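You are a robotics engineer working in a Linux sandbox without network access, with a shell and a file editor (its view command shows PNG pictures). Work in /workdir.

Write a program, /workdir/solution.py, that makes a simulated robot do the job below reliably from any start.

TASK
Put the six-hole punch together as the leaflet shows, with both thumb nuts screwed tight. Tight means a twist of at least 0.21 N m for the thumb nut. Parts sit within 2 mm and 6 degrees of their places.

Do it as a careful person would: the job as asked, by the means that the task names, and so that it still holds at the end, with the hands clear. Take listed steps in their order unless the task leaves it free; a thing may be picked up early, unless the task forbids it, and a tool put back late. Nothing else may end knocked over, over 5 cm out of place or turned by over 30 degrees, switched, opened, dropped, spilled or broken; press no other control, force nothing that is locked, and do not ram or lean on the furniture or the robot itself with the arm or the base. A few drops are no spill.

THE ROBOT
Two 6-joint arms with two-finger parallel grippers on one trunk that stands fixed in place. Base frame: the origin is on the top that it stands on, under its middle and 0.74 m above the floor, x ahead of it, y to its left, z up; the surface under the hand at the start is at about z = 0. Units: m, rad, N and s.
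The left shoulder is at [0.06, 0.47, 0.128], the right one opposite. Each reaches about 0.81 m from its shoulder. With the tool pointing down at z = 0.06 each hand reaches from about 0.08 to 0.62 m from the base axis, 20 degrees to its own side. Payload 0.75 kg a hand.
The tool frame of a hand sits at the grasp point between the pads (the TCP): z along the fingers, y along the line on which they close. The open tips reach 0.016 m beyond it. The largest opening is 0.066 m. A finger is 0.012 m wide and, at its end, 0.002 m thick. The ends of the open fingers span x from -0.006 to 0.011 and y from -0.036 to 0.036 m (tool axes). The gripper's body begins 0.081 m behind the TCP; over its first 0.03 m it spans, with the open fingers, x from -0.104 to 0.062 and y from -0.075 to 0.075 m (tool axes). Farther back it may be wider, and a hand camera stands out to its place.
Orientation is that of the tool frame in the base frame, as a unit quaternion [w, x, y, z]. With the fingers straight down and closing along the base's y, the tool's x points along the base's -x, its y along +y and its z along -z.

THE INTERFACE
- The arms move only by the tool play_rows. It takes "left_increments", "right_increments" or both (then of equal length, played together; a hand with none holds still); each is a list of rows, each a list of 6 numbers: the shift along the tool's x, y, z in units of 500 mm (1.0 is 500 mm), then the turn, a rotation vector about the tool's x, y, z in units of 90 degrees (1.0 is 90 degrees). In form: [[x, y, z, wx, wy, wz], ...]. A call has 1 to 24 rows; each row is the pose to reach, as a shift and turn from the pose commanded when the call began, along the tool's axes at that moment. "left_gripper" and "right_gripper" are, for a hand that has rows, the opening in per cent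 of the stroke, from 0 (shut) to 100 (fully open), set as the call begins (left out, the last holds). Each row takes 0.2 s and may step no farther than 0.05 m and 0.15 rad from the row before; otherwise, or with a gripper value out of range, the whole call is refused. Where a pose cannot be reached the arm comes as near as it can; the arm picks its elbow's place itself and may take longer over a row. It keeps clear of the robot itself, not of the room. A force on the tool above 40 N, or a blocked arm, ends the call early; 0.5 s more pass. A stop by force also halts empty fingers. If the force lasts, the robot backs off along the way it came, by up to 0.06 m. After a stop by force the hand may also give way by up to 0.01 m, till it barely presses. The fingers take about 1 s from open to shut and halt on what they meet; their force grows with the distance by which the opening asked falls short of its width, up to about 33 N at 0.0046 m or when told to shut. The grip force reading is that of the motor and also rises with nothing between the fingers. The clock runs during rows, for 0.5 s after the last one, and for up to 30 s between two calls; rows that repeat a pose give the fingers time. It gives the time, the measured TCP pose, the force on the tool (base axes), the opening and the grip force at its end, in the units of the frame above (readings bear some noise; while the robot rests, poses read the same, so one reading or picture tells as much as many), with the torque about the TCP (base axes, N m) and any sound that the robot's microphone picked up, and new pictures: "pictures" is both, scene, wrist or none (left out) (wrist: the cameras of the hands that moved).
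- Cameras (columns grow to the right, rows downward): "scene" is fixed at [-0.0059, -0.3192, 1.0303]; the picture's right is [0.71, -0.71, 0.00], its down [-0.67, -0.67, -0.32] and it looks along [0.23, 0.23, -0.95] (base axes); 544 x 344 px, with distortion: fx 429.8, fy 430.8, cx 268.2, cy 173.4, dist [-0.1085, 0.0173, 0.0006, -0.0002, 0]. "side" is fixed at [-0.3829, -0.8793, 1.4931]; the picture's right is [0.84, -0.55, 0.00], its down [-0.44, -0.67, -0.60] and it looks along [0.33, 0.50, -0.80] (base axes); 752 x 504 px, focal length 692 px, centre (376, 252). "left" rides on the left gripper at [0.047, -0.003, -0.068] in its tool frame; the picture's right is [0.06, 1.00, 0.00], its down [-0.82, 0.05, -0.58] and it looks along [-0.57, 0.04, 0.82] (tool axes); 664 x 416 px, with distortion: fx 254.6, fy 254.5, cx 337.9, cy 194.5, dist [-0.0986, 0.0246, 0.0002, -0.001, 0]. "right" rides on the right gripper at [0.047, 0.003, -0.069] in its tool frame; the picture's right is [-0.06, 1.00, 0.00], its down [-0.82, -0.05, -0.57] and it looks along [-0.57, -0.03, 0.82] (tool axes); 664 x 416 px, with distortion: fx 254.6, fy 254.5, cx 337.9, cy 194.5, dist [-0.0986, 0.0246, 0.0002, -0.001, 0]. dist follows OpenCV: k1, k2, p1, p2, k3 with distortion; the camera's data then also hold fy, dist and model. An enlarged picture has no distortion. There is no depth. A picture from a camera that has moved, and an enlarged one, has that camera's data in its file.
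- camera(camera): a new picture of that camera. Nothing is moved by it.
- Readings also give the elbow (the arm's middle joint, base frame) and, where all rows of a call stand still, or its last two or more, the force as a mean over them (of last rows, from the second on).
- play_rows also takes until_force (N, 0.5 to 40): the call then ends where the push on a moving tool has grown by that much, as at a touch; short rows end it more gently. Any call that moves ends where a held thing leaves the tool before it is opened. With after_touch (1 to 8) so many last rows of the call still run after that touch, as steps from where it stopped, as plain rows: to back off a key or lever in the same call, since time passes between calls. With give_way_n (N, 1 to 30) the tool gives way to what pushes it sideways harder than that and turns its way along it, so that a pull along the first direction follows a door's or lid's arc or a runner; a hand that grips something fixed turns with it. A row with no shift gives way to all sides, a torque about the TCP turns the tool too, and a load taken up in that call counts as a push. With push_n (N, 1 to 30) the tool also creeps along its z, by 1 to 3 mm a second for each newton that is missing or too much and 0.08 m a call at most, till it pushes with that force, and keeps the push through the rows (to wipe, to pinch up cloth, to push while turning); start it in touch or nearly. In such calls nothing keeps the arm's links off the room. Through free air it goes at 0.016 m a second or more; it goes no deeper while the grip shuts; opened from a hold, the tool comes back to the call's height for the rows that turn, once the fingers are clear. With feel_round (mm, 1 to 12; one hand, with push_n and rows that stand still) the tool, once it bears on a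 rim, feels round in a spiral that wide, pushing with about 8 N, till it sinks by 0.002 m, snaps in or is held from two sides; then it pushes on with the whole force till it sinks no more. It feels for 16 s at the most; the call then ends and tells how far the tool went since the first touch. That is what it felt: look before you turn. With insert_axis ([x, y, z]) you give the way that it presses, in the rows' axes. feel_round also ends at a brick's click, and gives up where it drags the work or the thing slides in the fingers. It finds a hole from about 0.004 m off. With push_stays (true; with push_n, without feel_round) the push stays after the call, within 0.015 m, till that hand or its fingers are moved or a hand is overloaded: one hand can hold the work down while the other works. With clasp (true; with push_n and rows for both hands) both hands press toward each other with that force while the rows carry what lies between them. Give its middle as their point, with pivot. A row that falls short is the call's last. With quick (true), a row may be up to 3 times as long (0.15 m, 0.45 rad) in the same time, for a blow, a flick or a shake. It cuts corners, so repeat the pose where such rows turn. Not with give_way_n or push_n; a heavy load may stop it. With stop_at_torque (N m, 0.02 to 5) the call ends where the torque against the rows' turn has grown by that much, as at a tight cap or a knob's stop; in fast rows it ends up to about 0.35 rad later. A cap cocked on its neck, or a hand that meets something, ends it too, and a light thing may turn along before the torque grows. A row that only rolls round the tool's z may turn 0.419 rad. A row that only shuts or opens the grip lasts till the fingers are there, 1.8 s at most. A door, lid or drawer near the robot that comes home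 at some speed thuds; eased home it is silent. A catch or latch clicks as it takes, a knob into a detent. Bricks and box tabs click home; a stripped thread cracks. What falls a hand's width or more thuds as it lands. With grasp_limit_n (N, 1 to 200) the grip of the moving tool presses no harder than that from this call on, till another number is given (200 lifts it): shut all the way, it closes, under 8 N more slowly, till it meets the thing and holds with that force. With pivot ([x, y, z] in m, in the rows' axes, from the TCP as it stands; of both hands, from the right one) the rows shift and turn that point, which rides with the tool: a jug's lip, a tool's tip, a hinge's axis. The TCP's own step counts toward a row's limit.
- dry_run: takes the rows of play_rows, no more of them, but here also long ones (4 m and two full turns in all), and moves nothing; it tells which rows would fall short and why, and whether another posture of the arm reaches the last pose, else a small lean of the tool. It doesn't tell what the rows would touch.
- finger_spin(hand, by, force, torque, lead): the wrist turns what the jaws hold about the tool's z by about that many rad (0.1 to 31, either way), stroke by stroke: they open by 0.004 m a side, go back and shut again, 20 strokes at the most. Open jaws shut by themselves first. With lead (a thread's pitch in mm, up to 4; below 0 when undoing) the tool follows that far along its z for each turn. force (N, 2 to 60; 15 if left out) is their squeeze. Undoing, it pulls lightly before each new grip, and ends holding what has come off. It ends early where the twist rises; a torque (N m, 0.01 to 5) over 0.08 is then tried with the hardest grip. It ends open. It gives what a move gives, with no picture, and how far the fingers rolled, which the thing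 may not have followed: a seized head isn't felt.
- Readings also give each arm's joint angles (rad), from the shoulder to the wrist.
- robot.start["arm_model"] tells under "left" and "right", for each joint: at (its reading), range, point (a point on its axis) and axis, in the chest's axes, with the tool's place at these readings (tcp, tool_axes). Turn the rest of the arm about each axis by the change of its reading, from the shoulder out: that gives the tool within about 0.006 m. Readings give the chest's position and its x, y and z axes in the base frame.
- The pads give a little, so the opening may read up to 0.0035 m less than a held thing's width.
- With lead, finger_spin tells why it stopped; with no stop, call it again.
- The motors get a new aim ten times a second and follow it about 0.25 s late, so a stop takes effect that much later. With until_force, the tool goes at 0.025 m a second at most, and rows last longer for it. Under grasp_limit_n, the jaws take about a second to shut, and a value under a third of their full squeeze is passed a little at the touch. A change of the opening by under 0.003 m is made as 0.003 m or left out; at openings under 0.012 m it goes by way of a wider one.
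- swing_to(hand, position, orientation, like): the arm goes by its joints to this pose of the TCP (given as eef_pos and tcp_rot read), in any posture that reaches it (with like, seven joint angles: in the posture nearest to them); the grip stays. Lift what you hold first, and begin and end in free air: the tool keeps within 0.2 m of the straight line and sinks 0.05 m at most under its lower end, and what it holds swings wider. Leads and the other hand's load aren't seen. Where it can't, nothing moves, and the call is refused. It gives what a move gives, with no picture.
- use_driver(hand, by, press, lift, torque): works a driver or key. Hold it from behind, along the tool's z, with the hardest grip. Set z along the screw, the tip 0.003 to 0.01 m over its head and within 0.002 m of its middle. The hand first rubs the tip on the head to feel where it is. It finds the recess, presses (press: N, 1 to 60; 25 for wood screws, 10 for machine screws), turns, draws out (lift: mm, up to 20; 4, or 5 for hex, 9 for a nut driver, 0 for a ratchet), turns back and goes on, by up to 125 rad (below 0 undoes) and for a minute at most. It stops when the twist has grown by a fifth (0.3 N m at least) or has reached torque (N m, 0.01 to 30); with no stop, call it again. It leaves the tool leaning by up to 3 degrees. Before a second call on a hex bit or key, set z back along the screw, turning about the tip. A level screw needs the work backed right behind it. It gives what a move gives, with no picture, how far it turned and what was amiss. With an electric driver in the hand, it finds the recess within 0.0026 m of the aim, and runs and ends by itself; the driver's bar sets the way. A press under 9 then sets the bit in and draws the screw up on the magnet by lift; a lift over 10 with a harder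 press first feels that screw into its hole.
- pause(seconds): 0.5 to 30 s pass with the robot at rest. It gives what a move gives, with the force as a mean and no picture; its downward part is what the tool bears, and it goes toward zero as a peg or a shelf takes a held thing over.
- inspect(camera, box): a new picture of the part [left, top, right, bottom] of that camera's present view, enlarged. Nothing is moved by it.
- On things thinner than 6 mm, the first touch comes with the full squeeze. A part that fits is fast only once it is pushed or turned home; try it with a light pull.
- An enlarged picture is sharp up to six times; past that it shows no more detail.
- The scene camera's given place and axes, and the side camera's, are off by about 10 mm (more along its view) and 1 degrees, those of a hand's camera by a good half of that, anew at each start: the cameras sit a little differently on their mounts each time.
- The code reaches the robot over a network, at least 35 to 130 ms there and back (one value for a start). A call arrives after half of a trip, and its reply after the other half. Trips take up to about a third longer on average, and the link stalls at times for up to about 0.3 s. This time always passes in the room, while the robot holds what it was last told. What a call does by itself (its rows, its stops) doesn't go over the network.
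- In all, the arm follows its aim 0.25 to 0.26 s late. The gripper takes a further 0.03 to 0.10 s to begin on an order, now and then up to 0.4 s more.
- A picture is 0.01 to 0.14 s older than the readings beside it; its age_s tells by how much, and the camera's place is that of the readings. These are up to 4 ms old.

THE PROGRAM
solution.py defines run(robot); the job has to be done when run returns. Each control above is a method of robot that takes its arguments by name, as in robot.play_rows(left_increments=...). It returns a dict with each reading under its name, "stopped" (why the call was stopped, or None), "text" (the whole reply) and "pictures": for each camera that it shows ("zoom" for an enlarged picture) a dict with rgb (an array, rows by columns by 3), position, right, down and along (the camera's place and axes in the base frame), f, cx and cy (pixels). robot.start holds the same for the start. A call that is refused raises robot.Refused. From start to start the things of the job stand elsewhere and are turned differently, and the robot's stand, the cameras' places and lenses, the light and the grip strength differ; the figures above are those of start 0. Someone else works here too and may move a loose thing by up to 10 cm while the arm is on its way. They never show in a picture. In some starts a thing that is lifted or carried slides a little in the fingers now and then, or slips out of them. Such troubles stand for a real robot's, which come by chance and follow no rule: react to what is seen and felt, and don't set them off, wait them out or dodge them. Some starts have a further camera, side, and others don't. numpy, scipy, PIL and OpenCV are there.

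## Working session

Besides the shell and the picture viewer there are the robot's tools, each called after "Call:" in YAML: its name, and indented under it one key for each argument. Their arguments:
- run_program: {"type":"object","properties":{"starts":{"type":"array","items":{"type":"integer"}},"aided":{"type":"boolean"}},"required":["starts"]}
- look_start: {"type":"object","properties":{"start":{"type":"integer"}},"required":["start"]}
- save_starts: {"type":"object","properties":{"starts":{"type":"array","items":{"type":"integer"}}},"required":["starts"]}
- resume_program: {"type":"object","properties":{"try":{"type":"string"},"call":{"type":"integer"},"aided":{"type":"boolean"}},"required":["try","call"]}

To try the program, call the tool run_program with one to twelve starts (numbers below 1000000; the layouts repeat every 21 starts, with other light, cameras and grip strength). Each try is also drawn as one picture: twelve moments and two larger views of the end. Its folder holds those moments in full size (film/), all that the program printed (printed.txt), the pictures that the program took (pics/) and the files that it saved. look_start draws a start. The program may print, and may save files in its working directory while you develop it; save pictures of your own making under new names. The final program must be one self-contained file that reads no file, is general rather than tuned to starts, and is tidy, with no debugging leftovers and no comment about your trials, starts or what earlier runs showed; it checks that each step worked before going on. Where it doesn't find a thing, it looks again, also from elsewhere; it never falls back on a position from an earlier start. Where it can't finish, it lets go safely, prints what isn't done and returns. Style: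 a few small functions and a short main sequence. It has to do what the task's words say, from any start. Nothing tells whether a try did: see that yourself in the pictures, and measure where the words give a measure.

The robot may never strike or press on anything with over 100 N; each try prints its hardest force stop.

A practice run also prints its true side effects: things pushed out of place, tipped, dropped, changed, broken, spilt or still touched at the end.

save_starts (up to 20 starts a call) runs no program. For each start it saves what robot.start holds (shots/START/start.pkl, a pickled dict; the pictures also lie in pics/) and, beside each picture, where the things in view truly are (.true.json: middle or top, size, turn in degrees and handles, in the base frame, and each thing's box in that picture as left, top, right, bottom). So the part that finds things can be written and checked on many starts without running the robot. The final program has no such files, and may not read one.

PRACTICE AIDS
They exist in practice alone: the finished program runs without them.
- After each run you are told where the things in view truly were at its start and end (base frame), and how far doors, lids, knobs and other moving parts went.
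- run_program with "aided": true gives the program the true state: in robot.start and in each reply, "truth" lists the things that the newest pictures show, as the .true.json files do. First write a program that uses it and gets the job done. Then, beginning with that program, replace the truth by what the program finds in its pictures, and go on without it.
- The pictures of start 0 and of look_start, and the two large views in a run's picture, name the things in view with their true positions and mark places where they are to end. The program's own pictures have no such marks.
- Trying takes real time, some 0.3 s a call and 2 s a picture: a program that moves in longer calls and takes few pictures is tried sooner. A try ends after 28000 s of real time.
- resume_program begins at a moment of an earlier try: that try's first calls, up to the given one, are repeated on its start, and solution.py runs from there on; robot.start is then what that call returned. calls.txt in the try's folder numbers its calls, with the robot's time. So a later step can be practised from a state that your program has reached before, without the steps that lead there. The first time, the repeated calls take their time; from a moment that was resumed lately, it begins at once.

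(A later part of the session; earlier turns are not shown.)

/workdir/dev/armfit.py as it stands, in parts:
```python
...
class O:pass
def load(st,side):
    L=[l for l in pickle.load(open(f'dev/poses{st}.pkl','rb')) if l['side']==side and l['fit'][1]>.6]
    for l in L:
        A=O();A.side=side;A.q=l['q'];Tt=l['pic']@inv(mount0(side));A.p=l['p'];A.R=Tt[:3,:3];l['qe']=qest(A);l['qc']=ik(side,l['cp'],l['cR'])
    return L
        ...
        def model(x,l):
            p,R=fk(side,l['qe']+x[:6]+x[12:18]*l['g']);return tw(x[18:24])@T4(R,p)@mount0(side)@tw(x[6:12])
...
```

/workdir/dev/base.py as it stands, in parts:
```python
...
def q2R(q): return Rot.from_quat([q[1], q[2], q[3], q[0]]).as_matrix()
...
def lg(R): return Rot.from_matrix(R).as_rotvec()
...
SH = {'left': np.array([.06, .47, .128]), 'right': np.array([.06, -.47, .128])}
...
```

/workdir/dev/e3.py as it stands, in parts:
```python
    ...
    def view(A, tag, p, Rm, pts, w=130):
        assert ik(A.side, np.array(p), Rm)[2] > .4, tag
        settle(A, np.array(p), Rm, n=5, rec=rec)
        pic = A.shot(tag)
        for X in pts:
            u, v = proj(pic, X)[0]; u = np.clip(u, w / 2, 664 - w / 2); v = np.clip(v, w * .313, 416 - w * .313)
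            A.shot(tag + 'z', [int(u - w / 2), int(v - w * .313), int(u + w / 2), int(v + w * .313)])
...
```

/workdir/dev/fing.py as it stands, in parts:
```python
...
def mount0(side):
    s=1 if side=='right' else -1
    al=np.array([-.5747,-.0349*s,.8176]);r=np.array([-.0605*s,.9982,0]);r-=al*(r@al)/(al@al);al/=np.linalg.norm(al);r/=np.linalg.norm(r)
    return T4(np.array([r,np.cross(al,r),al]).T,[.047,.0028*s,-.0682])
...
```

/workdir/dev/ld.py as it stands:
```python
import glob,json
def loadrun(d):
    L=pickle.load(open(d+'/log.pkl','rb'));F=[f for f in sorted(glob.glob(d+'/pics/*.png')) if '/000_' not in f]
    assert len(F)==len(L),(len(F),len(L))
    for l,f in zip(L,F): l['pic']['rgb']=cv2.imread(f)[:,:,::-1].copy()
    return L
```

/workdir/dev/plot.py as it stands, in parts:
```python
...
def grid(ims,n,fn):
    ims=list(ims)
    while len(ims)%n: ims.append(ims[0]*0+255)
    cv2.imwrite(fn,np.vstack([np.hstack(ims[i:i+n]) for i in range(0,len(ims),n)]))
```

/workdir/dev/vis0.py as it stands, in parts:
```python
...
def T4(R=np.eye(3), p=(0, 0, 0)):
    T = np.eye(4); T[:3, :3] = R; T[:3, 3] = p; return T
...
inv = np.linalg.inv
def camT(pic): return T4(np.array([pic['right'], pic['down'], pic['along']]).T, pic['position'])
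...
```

View /workdir/v/right.png

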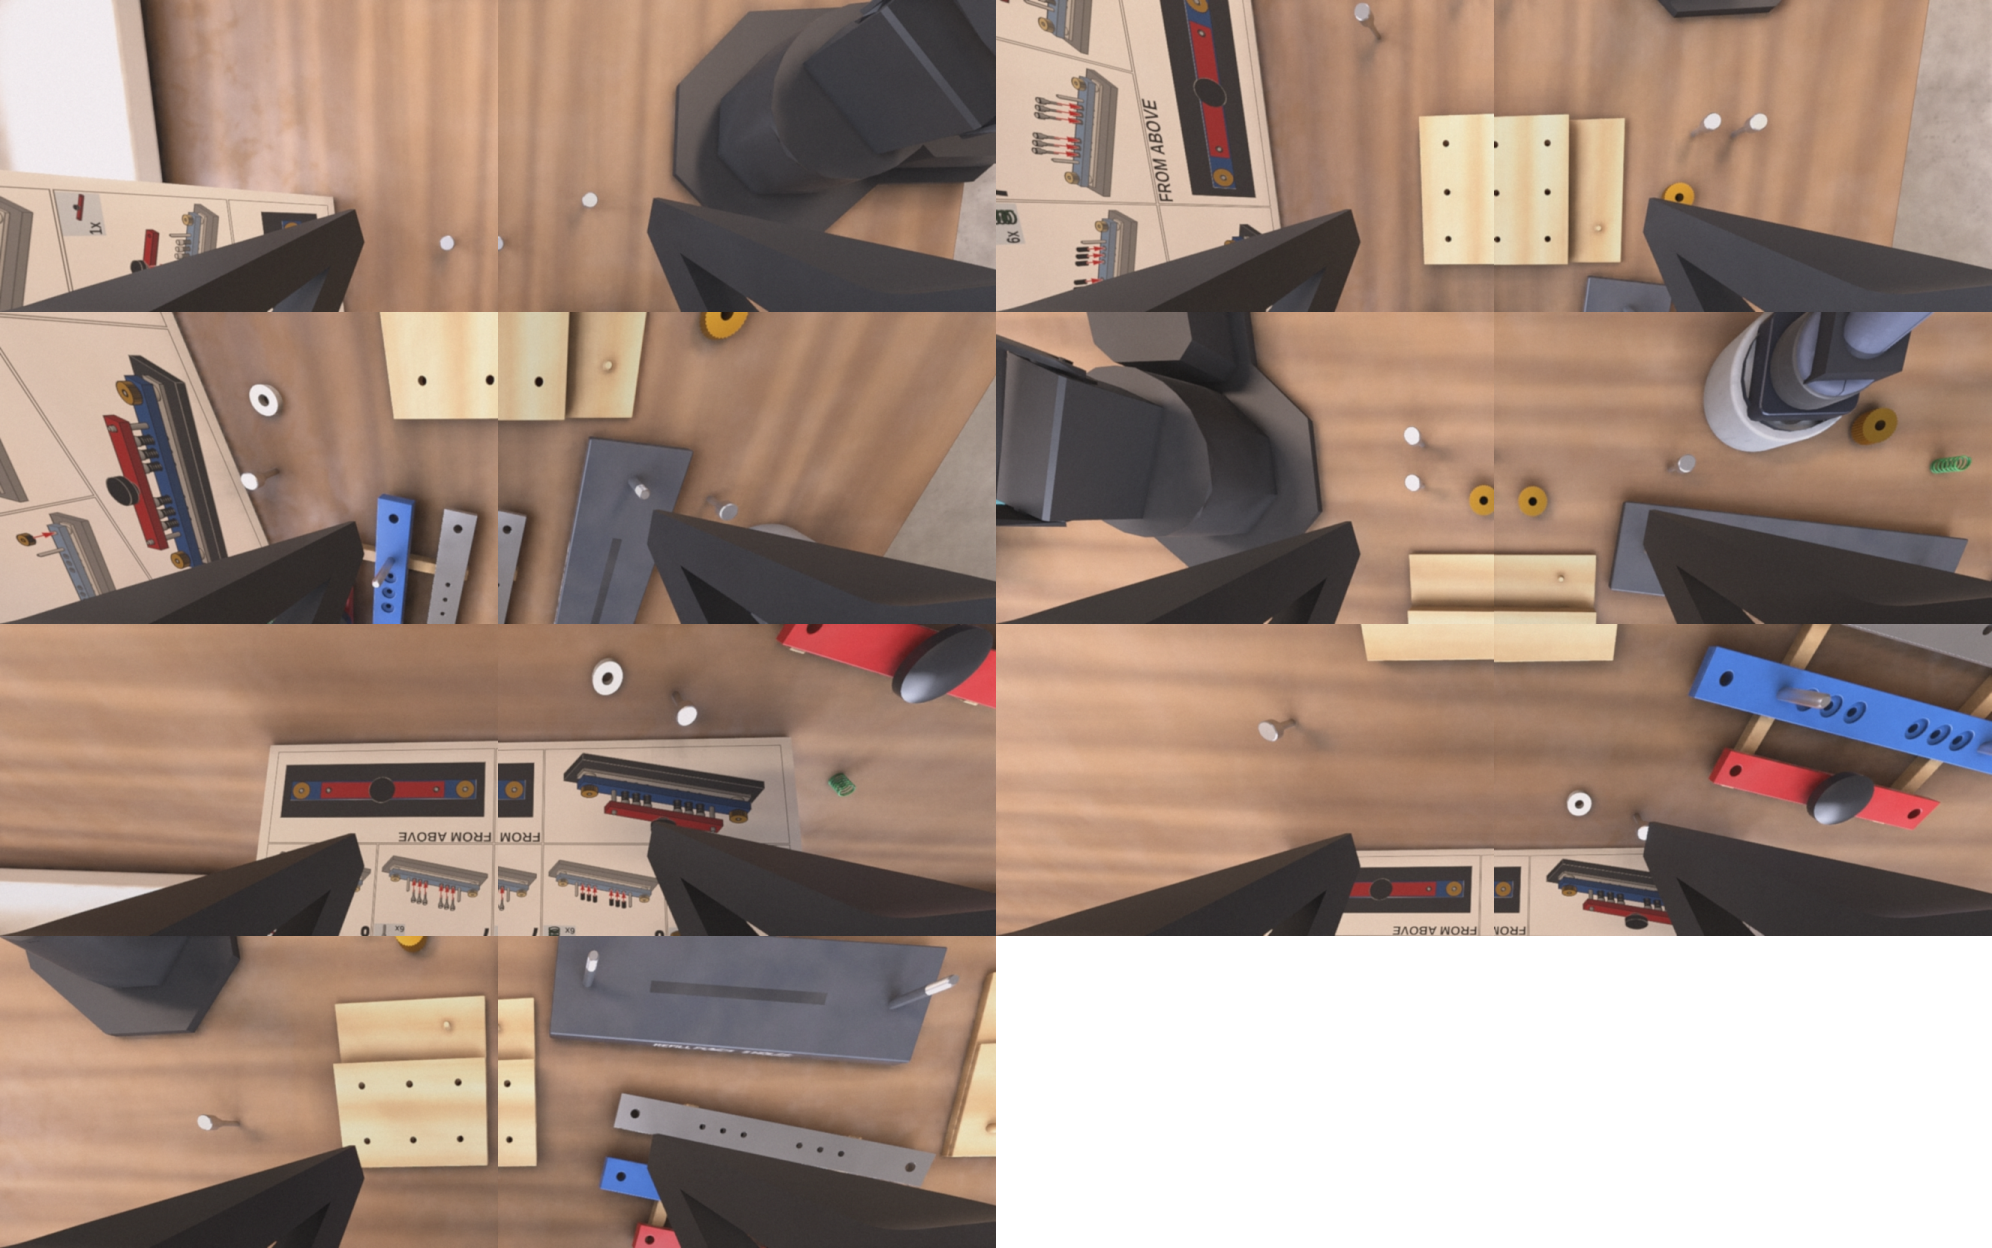

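View /workdir/v/left.png

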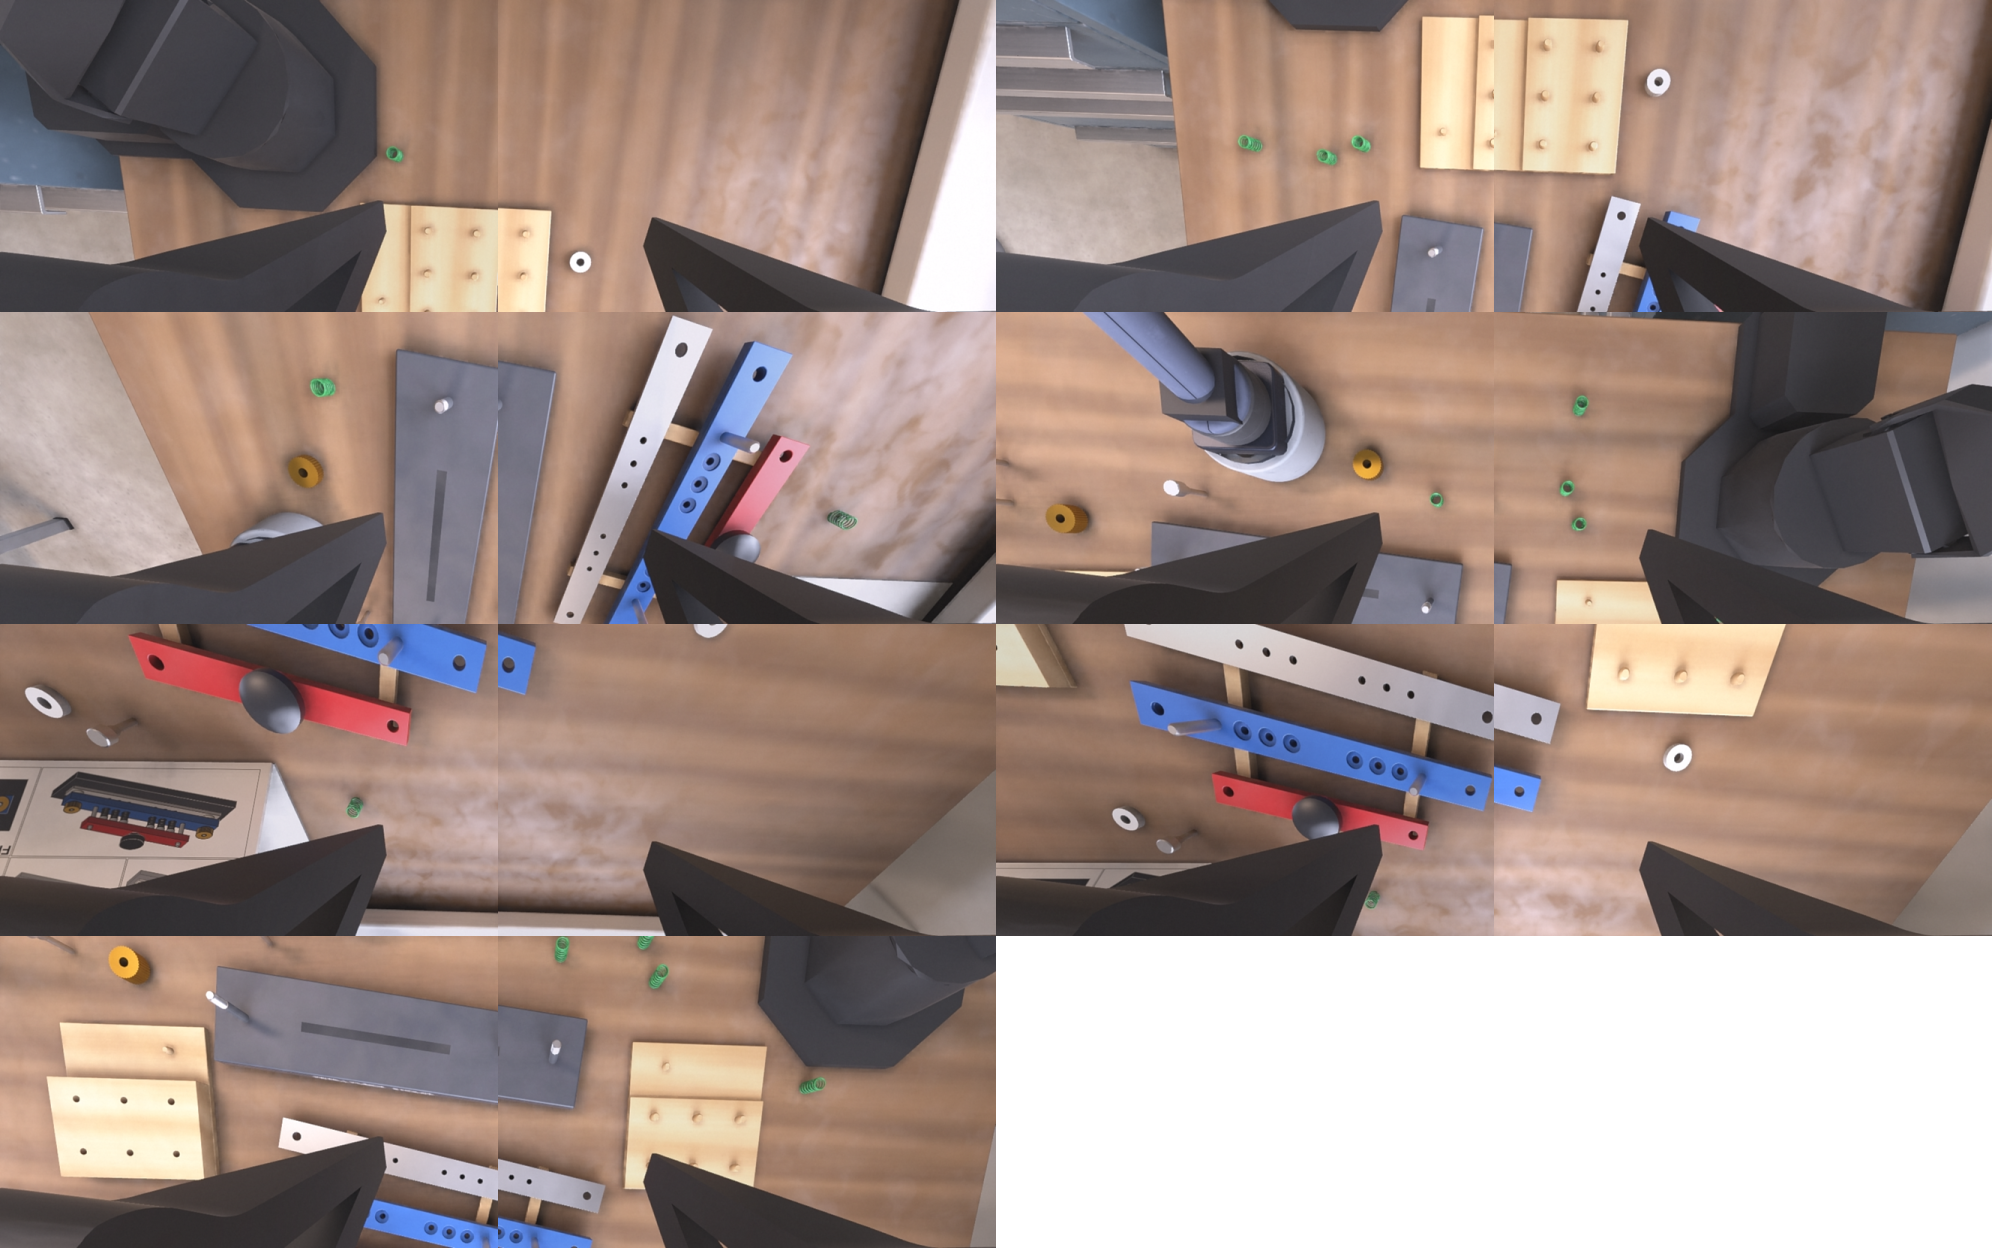

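```bash
cd /workdir; export OMP_NUM_THREADS=1; python3 -c "
exec(open('dev/base.py').read());exec(open('dev/plot.py').read());exec(open('dev/ld.py').read())
L=loadrun('runs/008_start16')
S=[l['pic']['rgb'][:,:,::-1] for l in L if l['tag']=='survey' and l['side']=='right']
ims=[S[i] for i in (0,2,10,11,12,13)]
L=loadrun('runs/008_start9')
S=[l['pic']['rgb'][:,:,::-1] for l in L if l['tag']=='survey' and l['side']=='left']
ims+=[S[i] for i in (5,10,12)]
grid(ims,3,'v/a.png')
"
```

```text
(no output)
```

View /workdir/v/a.png

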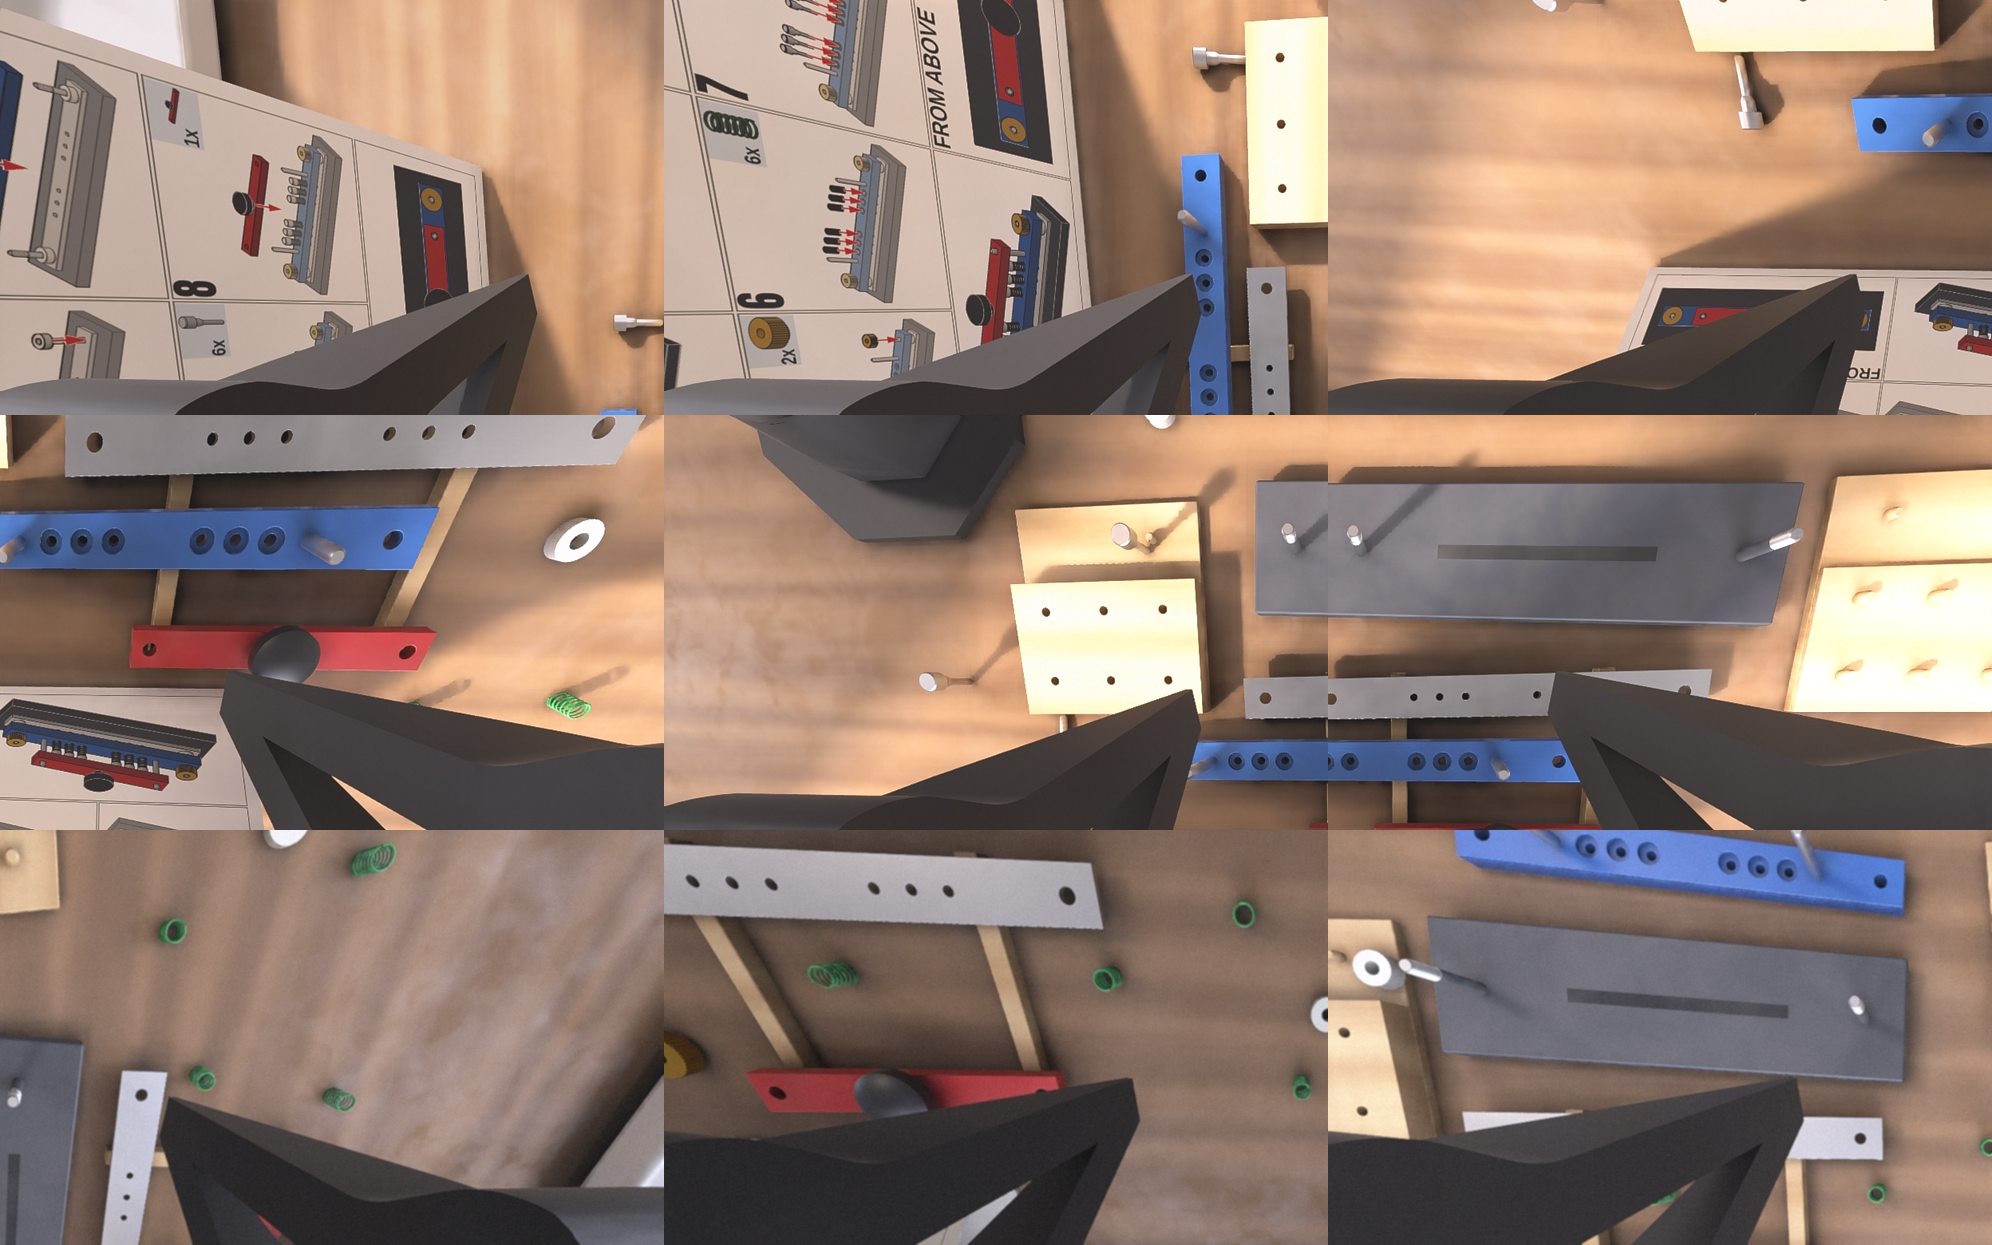

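```bash
cd /workdir; export OMP_NUM_THREADS=1; python3 -c "
__name__='x'
exec(open('dev/fing.py').read());exec(open('dev/ld.py').read())
np.set_printoptions(precision=6)
for st in (0,3,9,16):
  L=pickle.load(open(f'runs/008_start{st}/log.pkl','rb'))
  for side in SH:
    D=[inv(mount0(side))@inv(T4(l['R'],l['p']))@camT(l['pic']) for l in L if l['side']==side]
    D=np.array([np.r_[d[:3,3],lg(d[:3,:3])] for d in D])*1000;print(st,side,D.mean(0).round(2),D.std(0).round(2))
  print({k:v for k,v in L[-1]['pic'].items()})
print(L[2]['pic'],L[2]['w'],L[0]['w'])
s=pickle.load(open('shots/0/start.pkl','rb'));print({k:v for k,v in s.items() if k not in('pictures','arm_model','text','truth')})
"
```

```text
0 left [ 0.1  -0.72 -0.19  0.81 -0.03 -0.64] [0.87 0.49 0.31 1.02 0.67 0.87]
0 right [-0.31  0.11 -0.21  0.83  0.41 -1.85] [0.28 0.44 0.29 1.02 1.06 0.87]
{'position': array([0.3121, 0.0898, 0.225 ]), 'right': array([ 0.5599, -0.7853, -0.2642]), 'down': array([-0.639 , -0.6123,  0.4655]), 'along': array([-0.5274, -0.0918, -0.8446]), 'f': 254.6, 'cx': 337.9, 'cy': 194.5, 'fy': 254.5, 'dist': array([-0.0986,  0.0246,  0.0002, -0.001 ,  0.    ]), 'model': 'radial', 'age_s': 0.043}
3 left [ 0.4  -1.06 -0.1   0.7  -0.8   0.39] [1.22 0.62 0.47 1.42 0.7  0.75]
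3 right [-0.49  0.08 -0.14  1.26  0.2  -0.55] [0.33 0.47 0.3  1.03 0.89 0.8 ]
{'position': array([0.3119, 0.0899, 0.2242]), 'right': array([ 0.556 , -0.7881, -0.2639]), 'down': array([-0.6398, -0.6086,  0.4693]), 'along': array([-0.5305, -0.092 , -0.8427]), 'f': 254.6, 'cx': 337.9, 'cy': 194.5, 'fy': 254.5, 'dist': array([-0.0986,  0.0246,  0.0002, -0.001 ,  0.    ]), 'model': 'radial', 'age_s': 0.036}
9 left [ 0.38 -6.43 -0.18  1.58 -1.56  1.21] [1.06 0.5  0.44 1.39 1.01 1.1 ]
9 right [-0.39 -0.01 -0.18  1.9  -0.1   0.89] [0.32 0.43 0.21 1.1  1.12 0.99]
{'position': array([0.3163, 0.0934, 0.2224]), 'right': array([ 0.5571, -0.7877, -0.263 ]), 'down': array([-0.6384, -0.6088,  0.471 ]), 'along': array([-0.5311, -0.0945, -0.842 ]), 'f': 254.6, 'cx': 337.9, 'cy': 194.5, 'fy': 254.5, 'dist': array([-0.0986,  0.0246,  0.0002, -0.001 ,  0.    ]), 'model': 'radial', 'age_s': 0.029}
16 left [ 0.06  0.58  0.48  0.83  0.34 -0.17] [0.94 0.47 0.4  0.95 0.8  0.8 ]
16 right [ 0.41  0.06 -0.32  0.44  0.96 -1.67] [0.23 0.44 0.23 0.72 1.11 0.8 ]
{'position': array([0.3144, 0.0892, 0.224 ]), 'right': array([ 0.5577, -0.7869, -0.2644]), 'down': array([-0.6381, -0.6101,  0.4697]), 'along': array([-0.5309, -0.0933, -0.8423]), 'f': 254.6, 'cx': 337.9, 'cy': 194.5, 'fy': 254.5, 'dist': array([-0.0986,  0.0246,  0.0002, -0.001 ,  0.    ]), 'model': 'radial', 'age_s': 0.093}
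{'position': array([ 0.2858, -0.3742,  0.3487]), 'right': array([-0.9983,  0.0562, -0.0149]), 'down': array([0.0526, 0.983 , 0.1763]), 'along': array([ 0.0245,  0.1752, -0.9843]), 'f': 438.1, 'cx': 641.6, 'cy': 366.6, 'age_s': 0.092} 0.066 0.0236
{'stopped': None, 'time': 0.0, 'left_eef_pos': [0.2808, 0.2167, 0.2949], 'left_tcp_rot': [-0.003, 0.001, 1.0, 0.003], 'left_wrist_force': [-0.6, -0.6, 0.5], 'left_moment': [0.05, 0.01, -0.03], 'left_grip_width': 0.066, 'left_gripper_force': 0.0, 'left_joint angles': [0.855, -0.049, 0.0, 1.405, 0.0, 1.794, 0.853], 'left_elbow': [0.0889, 0.4362, 0.4309], 'right_eef_pos': [0.3532, -0.0284, 0.2131], 'right_tcp_rot': [-0.003, -0.001, 1.0, -0.006], 'right_wrist_force': [0.9, 0.0, 0.6], 'right_moment': [-0.03, -0.01, 0.02], 'right_grip_width': 0.066, 'right_gripper_force': 0.0, 'right_joint angles': [0.984, 0.812, 0.0, 0.342, 0.0, 2.002, 0.983], 'right_elbow': [0.2029, -0.2551, 0.2909], 'chest position': [-0.0, -0.0001, 0.1281], 'chest axes': [[1.0, 0.0, 0.0], [0.0, 1.0, 0.0], [0.0, 0.0, 1.0]]}
```

```bash
cd /workdir; export OMP_NUM_THREADS=1; python3 -c "
__name__='x'
exec(open('dev/fing.py').read());exec(open('dev/ld.py').read())
for st in (9,):
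  L=pickle.load(open(f'runs/008_start{st}/log.pkl','rb'))
  for a,b in zip(L,L[1:]):
    if a['tag']==b['tag']=='survey' and (a['p']==b['p']).all():
      d=inv(camT(a['pic']))@camT(b['pic']);e=inv(mount0(a['side']))@inv(T4(a['R'],a['p']))@camT(a['pic']);print(a['side'],(np.r_[d[:3,3],lg(d[:3,:3])]*1000).round(2),(np.r_[e[:3,3],lg(e[:3,:3])]*1000).round(2))
for st in range(20):
  s=pickle.load(open(f'shots/{st}/start.pkl','rb'));o=[]
  for side in SH:
    p=s['pictures'][side];e=inv(mount0(side))@inv(T4(q2R(s[side+'_tcp_rot']),s[side+'_eef_pos']))@camT(p);o+=[(np.r_[e[:3,3],lg(e[:3,:3])]*1000).round(1),p['f'],p['cx']]
  print(st,*o)
"; head -30 runs/008_start9/calls.txt
```

```text
right [-0.    0.   -0.   -0.05 -0.1  -0.06] [ 0.03 -0.44 -0.25  0.55  0.53  1.81]
right [-0.    0.   -0.   -0.05 -0.   -0.05] [-0.16 -0.73 -0.44  2.08  2.03  1.59]
right [ 0.  0.  0. -0. -0.  0.] [-0.39 -0.49 -0.36  1.1   0.31  2.61]
right [-0.1   0.    0.01  0.05 -0.1  -0.01] [-0.66  0.55 -0.2   3.16 -1.05  1.77]
right [ 0.01  0.07  0.08 -0.14  0.09  0.09] [-0.34  0.14 -0.07  1.59 -0.72  1.29]
right [ 0.    0.   -0.    0.32 -0.19 -0.06] [-0.66  0.01  0.17  2.8  -1.49 -0.  ]
right [-0.    0.    0.    0.05  0.1   0.01] [-0.65  0.43 -0.21  3.1  -0.07  0.3 ]
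left [-0.    0.12 -0.08 -0.1   0.1   0.01] [-0.63 -6.87 -0.04  0.2  -2.49  2.74]
left [ 0.   -0.    0.   -0.06  0.05  0.  ] [-1.15 -6.52 -0.13  0.18 -1.71  0.92]
left [-0.1  -0.01 -0.   -0.1  -0.19 -0.1 ] [-1.01 -6.92 -0.58  1.48 -2.15  1.59]
left [ 0.1   0.    0.01  0.1   0.06 -0.05] [ 1.31 -6.45 -0.08  3.24 -2.2  -0.38]
left [-0.01  0.14  0.01 -0.07 -0.08 -0.09] [ 1.39 -6.35 -0.74  0.85 -2.95  0.21]
left [-0.01  0.08  0.06  0.21  0.23  0.14] [ 1.38 -6.3  -0.52  3.28  0.21  1.8 ]
left [ 0.    0.    0.   -0.    0.04  0.06] [ 1.24 -6.33  0.26  3.24 -1.17  2.42]
0 [ 0.9 -1.1 -0.2 -0.2  1.7 -0.6] 254.6 337.9 [-0.5  0.5 -0.1  2.2  0.1 -1.3] 254.6 337.9
1 [-1.7  0.6  0.6 -1.3  0.3 -1.5] 254.6 337.9 [ 0.9 -0.  -0.3  1.2  1.4 -1.9] 254.6 337.9
2 [1.6 0.2 0.4 2.6 0.2 2.2] 254.6 337.9 [-0.7 -0.2 -0.3  1.  -0.8 -0.1] 254.6 337.9
3 [ 1.4 -0.9 -0.6  2.7 -1.3  0.7] 254.6 337.9 [-0.7  0.4 -0.   2.3  0.2 -0.8] 254.6 337.9
4 [-1.8  0.5  0.7  0.7 -0.1  0.3] 254.6 337.9 [ 1.   0.  -0.3  3.4 -0.8 -0.6] 254.6 337.9
5 [-1.1  0.5  0.9  1.8 -1.   0.6] 254.6 337.9 [ 0.3 -0.1 -0.5  1.9  0.4  0.1] 254.6 337.9
6 [-1.1 -1.9 -0.8 -0.9  0.   1.6] 254.6 337.9 [ 0.   0.9 -0.3  3.2  1.2 -0.5] 254.6 337.9
7 [-0.6 -0.8 -0.6 -0.1 -0.2 -0.1] 254.6 337.9 [ 0.2  0.3  0.4 -1.9  0.  -1. ] 254.6 337.9
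8 [ 0.5 -1.5 -0.8  0.4 -1.   0.3] 254.6 337.9 [-0.2  0.4  0.1  1.1 -0.4 -0.5] 254.6 337.9
9 [ 1.1 -6.4 -0.7  0.7 -1.7  0.7] 254.6 337.9 [-1.   0.4  0.   1.8  0.8 -0. ] 254.6 337.9
10 [-1.7 -1.2 -0.4 -0.4 -2.9 -0.3] 254.6 337.9 [ 0.6  0.5  0.3 -0.1 -1.1 -1. ] 254.6 337.9
11 [-1.3  0.4  0.5  2.5  0.5  2.9] 254.6 337.9 [ 0.7 -0.1 -0.5  1.   1.6  0.5] 254.6 337.9
12 [-0.9 -1.3 -0.3 -0.5  0.6  3.1] 254.6 337.9 [ 0.   0.8 -0.   0.6  0.3 -0.2] 254.6 337.9
13 [-1.9  0.2  0.6  1.6 -0.5  2.4] 254.6 337.9 [ 1.   0.2  0.2  1.  -0.1  2.3] 254.6 337.9
14 [1.3 0.6 0.9 1.6 0.7 0.1] 254.6 337.9 [-0.6 -0.4 -0.5 -0.5  0.1 -3.1] 254.6 337.9
15 [-1.7 -1.1 -0.6  2.  -0.2  2.1] 254.6 337.9 [ 0.7  0.7  0.2  2.8 -1.5 -0.3] 254.6 337.9
16 [-0.4  0.6  0.7  1.1  0.7 -0.3] 254.6 337.9 [ 0.3 -0.2 -0.3  0.8  1.  -1.6] 254.6 337.9
17 [-1.6  0.1  0.3  0.7  1.7  1.4] 254.6 337.9 [ 0.7  0.1 -0.1  1.9  2.2 -0.5] 254.6 337.9
18 [ 1.  -1.4 -0.9  1.9 -0.5  1.2] 254.6 337.9 [-0.6  0.7  0.3 -0.4 -0.6  0.3] 254.6 337.9
19 [ 1.2  1.1  1.2  1.2 -1.1  0.9] 254.6 337.9 [-0.5 -0.4 -0.4  1.1 -0.5  1.3] 254.6 337.9
1 2.1 s swing_to
2 3.7 s swing_to
3 5.9 s play_rows
4 6.0 s inspect
5 8.5 s play_rows
6 8.6 s inspect
7 11.5 s play_rows
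8 11.6 s inspect
9 11.8 s inspect
10 13.6 s play_rows
11 13.7 s inspect
12 13.9 s inspect
13 15.5 s play_rows
14 15.8 s inspect
15 15.9 s inspect
16 19.1 s play_rows
17 19.3 s inspect
18 19.4 s inspect
19 21.6 s play_rows
20 21.8 s inspect
21 21.9 s inspect
22 23.2 s play_rows
23 23.3 s inspect
24 23.4 s inspect
25 25.1 s play_rows
26 25.2 s inspect
27 25.3 s inspect
28 26.9 s play_rows
29 27.1 s camera
30 29.3 s play_rows
```

```bash
mkdir -p /workdir/src; cd /workdir; cat > src/a_geometry.py <<'E'
"""Puts the six-hole punch together with two arms and their hand cameras.

Lengths are in mm and angles in rad; a pose is a 4 x 4 matrix in the base frame.
"""
from dataclasses import dataclass
from itertools import product

import cv2
import numpy as np
from numpy.linalg import inv, norm
from scipy.spatial.transform import Rotation

RANDOM = np.random.default_rng(0)
X, Y, Z = np.eye(3)


# ---------------------------------------------------------------- poses

def pose(rotation=np.eye(3), place=(0, 0, 0)):
    T = np.eye(4)
    T[:3, :3], T[:3, 3] = rotation, place
    return T


def shift(x=0, y=0, z=0):
    return pose(place=(x, y, z))


def turn(axis, angle):
    return pose(cv2.Rodrigues(axis * float(angle))[0])


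def twist(v):
    return pose(cv2.Rodrigues(np.array(v[3:], float))[0], v[:3])


def untwist(T):
    return np.r_[T[:3, 3], Rotation.from_matrix(T[:3, :3]).as_rotvec()]


def apply(T, points):
    return np.asarray(points) @ T[:3, :3].T + T[:3, 3]


def unit(v):
    return v / (norm(v, axis=-1, keepdims=True) + 1e-12)


def spread(*sigmas):
    return np.diag(np.square(sigmas)).astype(float)


def downward(place, yaw, pitch=0, roll=0):
    """A tool pose with the fingers down; at yaw 0 the camera is on the robot's side of them."""
    return shift(*place) @ turn(Z, yaw) @ turn(Y, np.pi + pitch) @ turn(X, roll)


# ---------------------------------------------------------------- kinematics of one arm, from its shoulder

UPPER_ARM, FOREARM, HAND = np.array([59.55, 0, 300]), 300, 199.8
JOINT_AXES = (Z, Y, Y, Z, Y, Z)
LINKS = (0 * Z, UPPER_ARM, FOREARM * Z, 0 * Z, 0 * Z, HAND * Z)
LOWEST = np.array([-2.95, -1.7, .42, -2.9, .2, -2.95])
HIGHEST = np.array([2.95, 1.15, 2.95, 2.9, 2.1, 2.95])


def chain(q):
    """The frames at the shoulder and at the end of each link."""
    frames = [np.eye(4)]
    for axis, angle, link in zip(JOINT_AXES, q, LINKS):
        rotation = cv2.Rodrigues(axis * angle)[0]
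        frames.append(frames[-1] @ pose(rotation, rotation @ link))
    return frames


def jacobian(q):
    frames = chain(q)
    axes = np.array([f[:3, :3] @ axis for f, axis in zip(frames, JOINT_AXES)])
    levers = [frames[-1][:3, 3] - f[:3, 3] for f in frames[:6]]
    return np.vstack([np.cross(axes, levers).T, axes.T])


def inverse_kinematics(T):
    """Joint angles for a tool pose; not finite where it is out of reach."""
    wrist = T[:3, 3] - HAND * T[:3, 2]
    upper, crank = norm(UPPER_ARM), np.arctan2(UPPER_ARM[0], UPPER_ARM[2])
    cosine = (wrist @ wrist - upper ** 2 - FOREARM ** 2) / (2 * upper * FOREARM)
    if abs(cosine) > 1:
        return np.full(6, np.nan)
    bend = np.arccos(cosine)
    waist = np.arctan2(wrist[1], wrist[0])
    shoulder = (np.arctan2(norm(wrist[:2]), wrist[2]) - crank
                - np.arctan2(FOREARM * np.sin(bend), upper + FOREARM * cosine))
    M = (turn(Z, waist) @ turn(Y, shoulder + bend + crank)).T @ T
    return np.array([waist, shoulder, bend + crank, np.arctan2(M[1, 2], M[0, 2]),
                     np.arccos(np.clip(M[2, 2], -1, 1)), np.arctan2(M[2, 1], -M[2, 0])])


def allowed(q):
    return bool(np.all((q > LOWEST) & (q < HIGHEST)))


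E
cat > src/b_vision.py <<'E'
# ---------------------------------------------------------------- pictures

class Picture:
    """A hand camera's picture with the joint angles and the opening at which it was taken."""

    def __init__(self, data, arm):
        self.rgb, self.arm, self.q, self.opening = data["rgb"], arm, arm.q, arm.opening
        self.focal = np.array([data["f"], data.get("fy", data["f"])])
        self.centre = np.array([data["cx"], data["cy"]]) - .5
        self.dist = data.get("dist", np.zeros(5))
        self.size = np.array(self.rgb.shape[1::-1])

    def camera(self):
        return self.arm.tool(self.q) @ self.arm.mount()

    def pixels(self, points):
        """Pixel positions of points given in the camera's frame."""
        xy = points[..., :2] / np.maximum(points[..., 2:], 2)
        k1, k2, p1, p2 = self.dist[:4]
        r2 = np.minimum(np.sum(xy * xy, -1, keepdims=True), 5)
        xy = xy * (1 + k1 * r2 + k2 * r2 * r2 + 2 * (xy @ [p2, p1])[..., None]) + r2 * [p2, p1]
        return self.centre + self.focal * xy

    def mask(self, outlines):
        """1 where none of these convex bodies (corner points in the camera's frame) hides the view."""
        free = np.ones(self.size[::-1], np.uint8)
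        for corners in outlines:
            cv2.fillConvexPoly(free, cv2.convexHull(self.pixels(corners).clip(-9000, 9000).astype(np.int32)), 0)
        return cv2.erode(free, np.ones((5, 5)), borderValue=0)

    def fingers(self):
        to_camera = inv(self.arm.mount())
        return [apply(to_camera, (part + Y * self.opening / 2) * [1, side, 1])
                for part in FINGER_PARTS for side in (1, -1)]

    def logarithmic(self):
        return np.log(self.rgb.astype(np.float32) + 12)

    def linear(self):
        return cv2.GaussianBlur((self.rgb.astype(np.float32) / 255) ** 1.5, (0, 0), .7)


def sample(image, uv):
    uv = uv.astype(np.float32)
    return cv2.remap(image, uv[..., 0], uv[..., 1], cv2.INTER_LINEAR, borderMode=cv2.BORDER_REPLICATE)


# ---------------------------------------------------------------- edge models
# A model gives, for an eye point in the part's frame, rows of [point, tangent, colour]: seen from
# the eye, that colour is stronger on the left of the tangent than on its right.

LIGHT, COOL = np.array([.33, .33, .33]), np.array([-1., 0, 1])
RED, GREEN, YELLOW = np.array([1., -1, 0]), np.array([-.8, 1, -.2]), np.array([.2, .6, -1.2])


def line(a, b, colour, count):
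    a, b = np.array(a, float), np.array(b, float)
    steps = (np.arange(count)[:, None] + .5) / count
    return np.c_[a + (b - a) * steps, np.tile(np.r_[unit(b - a), colour], (count, 1))]


def arc(centre, radius, colour, count, middle=0, half=np.pi):
    a = middle + half * (2 * np.arange(count) + 1 - count) / count
    return np.c_[centre + radius * np.c_[np.cos(a), np.sin(a), 0 * a],
                 -np.sin(a), np.cos(a), 0 * a, np.tile(colour, (count, 1))]


def block(eye, length, width, bottom, top, colour):
    """The outline of a box: the lower edges of the sides that face the eye, the upper ones of the others."""
    corners = np.array([[-1, -1, 0], [1, -1, 0], [1, 1, 0], [-1, 1, 0]]) * [length / 2, width / 2, 0]
    edges = []
    for a, b in zip(corners, np.roll(corners, -1, 0)):
        level = Z * (bottom if (eye - a) @ (a + b) > 0 else top)
        edges.append(line(a + level, b + level, colour, 4 + int(norm(b - a) / 8)))
    return np.vstack(edges)


def holes(places, z, radius, count=10):
    return np.vstack([arc([x, 0, z], radius, -LIGHT, count) for x in places])


@dataclass
class Fit:
    pose: np.ndarray
    information: np.ndarray
    quality: float


class Edges:
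    """A model's edge points as one picture should show them, with their derivatives by the part's pose."""

    def __init__(self, picture, model, T, free):
        T = inv(picture.camera()) @ T
        edges = model(inv(T)[:3, 3])
        uv = picture.pixels(apply(T, edges[:, :3]))
        column, row = uv.clip(0, picture.size - 1).astype(int).T
        seen = free[row, column] > 0
        self.points, self.uv, self.colour, self.hidden = edges[seen, :3], uv[seen], edges[seen, 6:], np.sum(~seen)
        moved = [self.points + .01 * d for d in (X, Y, Z)]
        by_shift = np.stack([picture.pixels(apply(T, m)) - self.uv for m in moved], -1) / .01
        self.tangent = unit(np.einsum("nkp,np->nk", by_shift, edges[seen, 3:6]))
        self.normal = self.tangent @ [[0, 1], [-1, 0]]
        self.motion = np.concatenate([by_shift, np.cross(self.points[:, None], by_shift)], -1)
        self.slope = np.einsum("nk,nkp->np", self.normal, self.motion)

    def scatter(self, covariance):
        return np.sqrt(np.mean(np.einsum("np,pq,nq->n", self.slope, covariance, self.slope)))

    def agreement(self, image, twists, blur):
        """How well the blurred picture's gradients agree with the edges, for each of many small moves."""
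        colours, which = np.unique(self.colour, axis=0, return_inverse=True)
        image = cv2.GaussianBlur(image, (0, 0), blur) @ colours.T.astype(np.float32)
        down, right = np.gradient(image, axis=(0, 1))
        uv = np.rint(self.uv + np.moveaxis(self.motion @ twists.T, -1, 0)).astype(int)
        at = uv[..., 1].clip(0, len(image) - 1), uv[..., 0].clip(0, image.shape[1] - 1), which.ravel()
        return np.tanh(-14 * blur * (right[at] * self.normal[:, 0] + down[at] * self.normal[:, 1])).sum(1)

    def offsets(self, image, reach):
        """The distance along each normal to the nearest clear edge in the picture, and whether there is one."""
        steps = np.arange(-reach - 1.5, reach + 1.6, .5)
        path = self.uv[:, None] + self.normal[:, None] * steps[:, None]
        profile = sum(sample(image, path + k * self.tangent[:, None]) for k in (-.8, 0, .8)) / 3
        level = np.einsum("nsc,nc->ns", profile, self.colour) / (profile.mean((1, 2))[:, None] + .04)
        fall = level[:, :-2] - level[:, 2:]
        before, here, after, steps = fall[:, :-2], fall[:, 1:-1], fall[:, 2:], steps[2:-2]
        peaks = np.where((here >= before) & (here > after), here, 0)
        best = np.arange(len(fall)), np.argmax(peaks * np.exp(-.5 * (steps / reach) ** 2), 1)
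        fine = (before[best] - after[best]) / (before[best] - 2 * here[best] + after[best] - 1e-9)
        return steps[best[1]] + .25 * fine.clip(-1, 1), peaks[best] > .025


def rough_fit(views, model, T, covariance):
    """Random search, from a blurred picture to a sharp one."""
    images = [picture.logarithmic() for picture, _ in views]
    for _ in range(7):
        seen = [(Edges(picture, model, T, free), image) for (picture, free), image in zip(views, images)]
        seen = [(edges, image) for edges, image in seen if len(edges.uv)]
        scatter = max([edges.scatter(covariance) for edges, _ in seen], default=0)
        if scatter < 1.2:
            break
        twists = RANDOM.multivariate_normal(np.zeros(6), covariance, 1500)
        scores = sum(edges.agreement(image, twists, np.clip(scatter / 3, 1.2, 7)) for edges, image in seen)
        best = twists[np.argsort(-scores)[:24]]
        T, covariance = T @ twist(best[:5].mean(0)), np.cov(best.T) + covariance / 25
    return T


def fit(pictures, model, guess, covariance, hidden_by=Picture.fingers):
    """The pose near a guess at which a model's edges best match the pictures."""
    views = [(picture, picture.mask(hidden_by(picture))) for picture in pictures]
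    images = [picture.linear() for picture in pictures]
    T, prior = rough_fit(views, model, guess, covariance), inv(covariance)
    for reach in (5, 4, 3, 2.5, 2, 2):
        information, pull, matches = np.zeros((6, 6)), prior @ untwist(inv(T) @ guess), []
        for (picture, free), image in zip(views, images):
            edges = Edges(picture, model, T, free)
            if len(edges.uv):
                offset, found = edges.offsets(image, reach)
                weighted = edges.slope.T * found / (1 + (2.5 * offset / reach) ** 2) ** 2 / .7 ** 2
                information, pull = information + weighted @ edges.slope, pull + weighted @ offset
                matches.extend(found & (abs(offset) < 1))
        T = T @ twist(np.linalg.solve(information + prior, pull))
    return Fit(T, information, np.sum(matches) / (len(matches) + 8))


E
cat > src/c_parts.py <<'E'
# ---------------------------------------------------------------- the gripper and the parts

# Convex pieces of one finger in the tool frame, y counted outward from its pad.
FINGER_PARTS = [np.array([[6.5, -.7, 17], [-3, -.7, 17], [10.5, 4, 13], [14.5, 14, -8], [14.5, -.5, -8],
                          [-17, 2, -22], [-17, 20, -22]]),
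                np.array([[14.5, 14, -8], [14.5, 0, -8], [-17, 2, -22], [-22, 0, -60], [24, 30, -50],
                          [24, 45, -40], [16, 45, -22]])]

STUDS, POSTS = (-126, 126), (-83, 83)
PUNCHES = (-63.5, -44.5, -25.5, 25.5, 44.5, 63.5)
D = dict(Hf=16, Ls=145, Ws=9, Wf=86, Lf=310, rd=4.4, rp=2.8, Hg=14, rg=4.5, rgp=3.1, pd=3, rr=4.5, Hp=12, Wp=26, Wd=30, Wg=30, Bf=0)


def finger_edges(opening):
    edges = []
    for a, b in (((5, 0, 16.1), (-1, -.1, 16)), ((-2.63, .22, 13), (-14.5, 3.55, -20)),
                 ((13.12, 12.59, -8), (9.17, 3.62, 12))):
        a, b = a + Y * opening / 2, b + Y * opening / 2
        edges += [line(a, b, COOL / 2 - LIGHT, 20), line(b * [1, -1, 1], a * [1, -1, 1], COOL / 2 - LIGHT, 20)]
    return np.vstack(edges)


def foot_edges(eye):
    return np.vstack([block(eye, D['Lf'], D['Wf'], D['Bf'], D['Hf'], COOL), block(eye, D['Ls'], D['Ws'], D['Hf'], D['Hf'], -LIGHT)])


def die_edges(eye):
    return np.vstack([block(eye, 284, D['Wd'], 6, 6, (COOL + LIGHT) / 2), holes(STUDS, 6, D['rd'], 14), holes(PUNCHES, 6, D['rp'])])


def guide_edges(eye):
    return np.vstack([block(eye, 284, D['Wg'], 0, D['Hg'], COOL), holes(STUDS, D['Hg'], D['rg'], 14), holes(PUNCHES, D['Hg'] - D['pd'], D['rgp'])])


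def press_edges(eye):
    return np.vstack([block(eye, 190, D['Wp'], 0, D['Hp'], RED), holes(POSTS, D['Hp'], D['rr'], 14)])


E
cat > dev/h.py <<'E'
# dev helpers: exec after the sources
import pickle,glob,json,sys,time
np.set_printoptions(precision=2,suppress=True,linewidth=190)
exec(open('/workdir/dev/plot.py').read())
def draw(pic,model,T,hidden_by=None,im=None):
    im=pic.rgb[:,:,::-1].copy() if im is None else im
    free=pic.mask((hidden_by or Picture.fingers)(pic));e=Edges(pic,model,T,free)
    for c in cv2.findContours(free,cv2.RETR_LIST,cv2.CHAIN_APPROX_SIMPLE)[0]: cv2.polylines(im,[c],True,(255,255,0))
    if len(e.uv):
        o,f=e.offsets(pic.linear(),2)
        for a,oo,ff in zip(e.uv,o,f): cv2.circle(im,tuple(np.rint(a*8).astype(int)),10,(0,255,0) if ff and abs(oo)<1 else (0,0,255),-1,cv2.LINE_AA,3)
    return im
def small(im,k): return cv2.resize(im,None,fx=k,fy=k,interpolation=cv2.INTER_AREA)
def loadrun(d):
    L=pickle.load(open(d+'/log.pkl','rb'));F=[f for f in sorted(glob.glob(d+'/pics/*.png')) if '/000_' not in f]
    for l,f in zip(L,F): l['pic']['rgb']=cv2.imread(f)[:,:,::-1].copy()
    return L
def truths(st):
    out={}
    for c in('side','scene','left','right'):
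        try:
            for t in json.load(open(f'/workdir/shots/{st%21}/pics/000_{c}.true.json'))['things']:
                if 'centre' in t: out[(t['name'],*t['centre'])]=t
        except FileNotFoundError: pass
    return list(out.values())
E
python3 - <<'E'
import json
t=json.load(open('/workdir/shots/0/pics/000_side.true.json'));print(t['things'][0],t['things'][4],t.keys())
import glob
for f in glob.glob('/workdir/shots/*/pics/*.true.json'):
    for t in json.load(open(f))['things']:
        if t['name'] not in('punch foot','die plate','guide bar','press bar','punch spring','spacer collar','punch pin'): print(f[15:],t['name'],t.get('centre'),t.get('size'))
E
```

```text
{'name': 'punch foot', 'centre': [0.154, 0.032, 0.029], 'size': [0.31, 0.086, 0.058], 'yaw': 83.0, 'tilt': 0, 'foot_top_z': [0.0, 0.058], 'box': [317, 224, 396, 325]} {'name': 'punch spring', 'centre': [0.086, 0.26, 0.01], 'size': [0.013, 0.013, 0.02], 'yaw': -92.0, 'tilt': 0, 'foot_top_z': [0.0, 0.02]} dict_keys(['time_s', 'things'])
```

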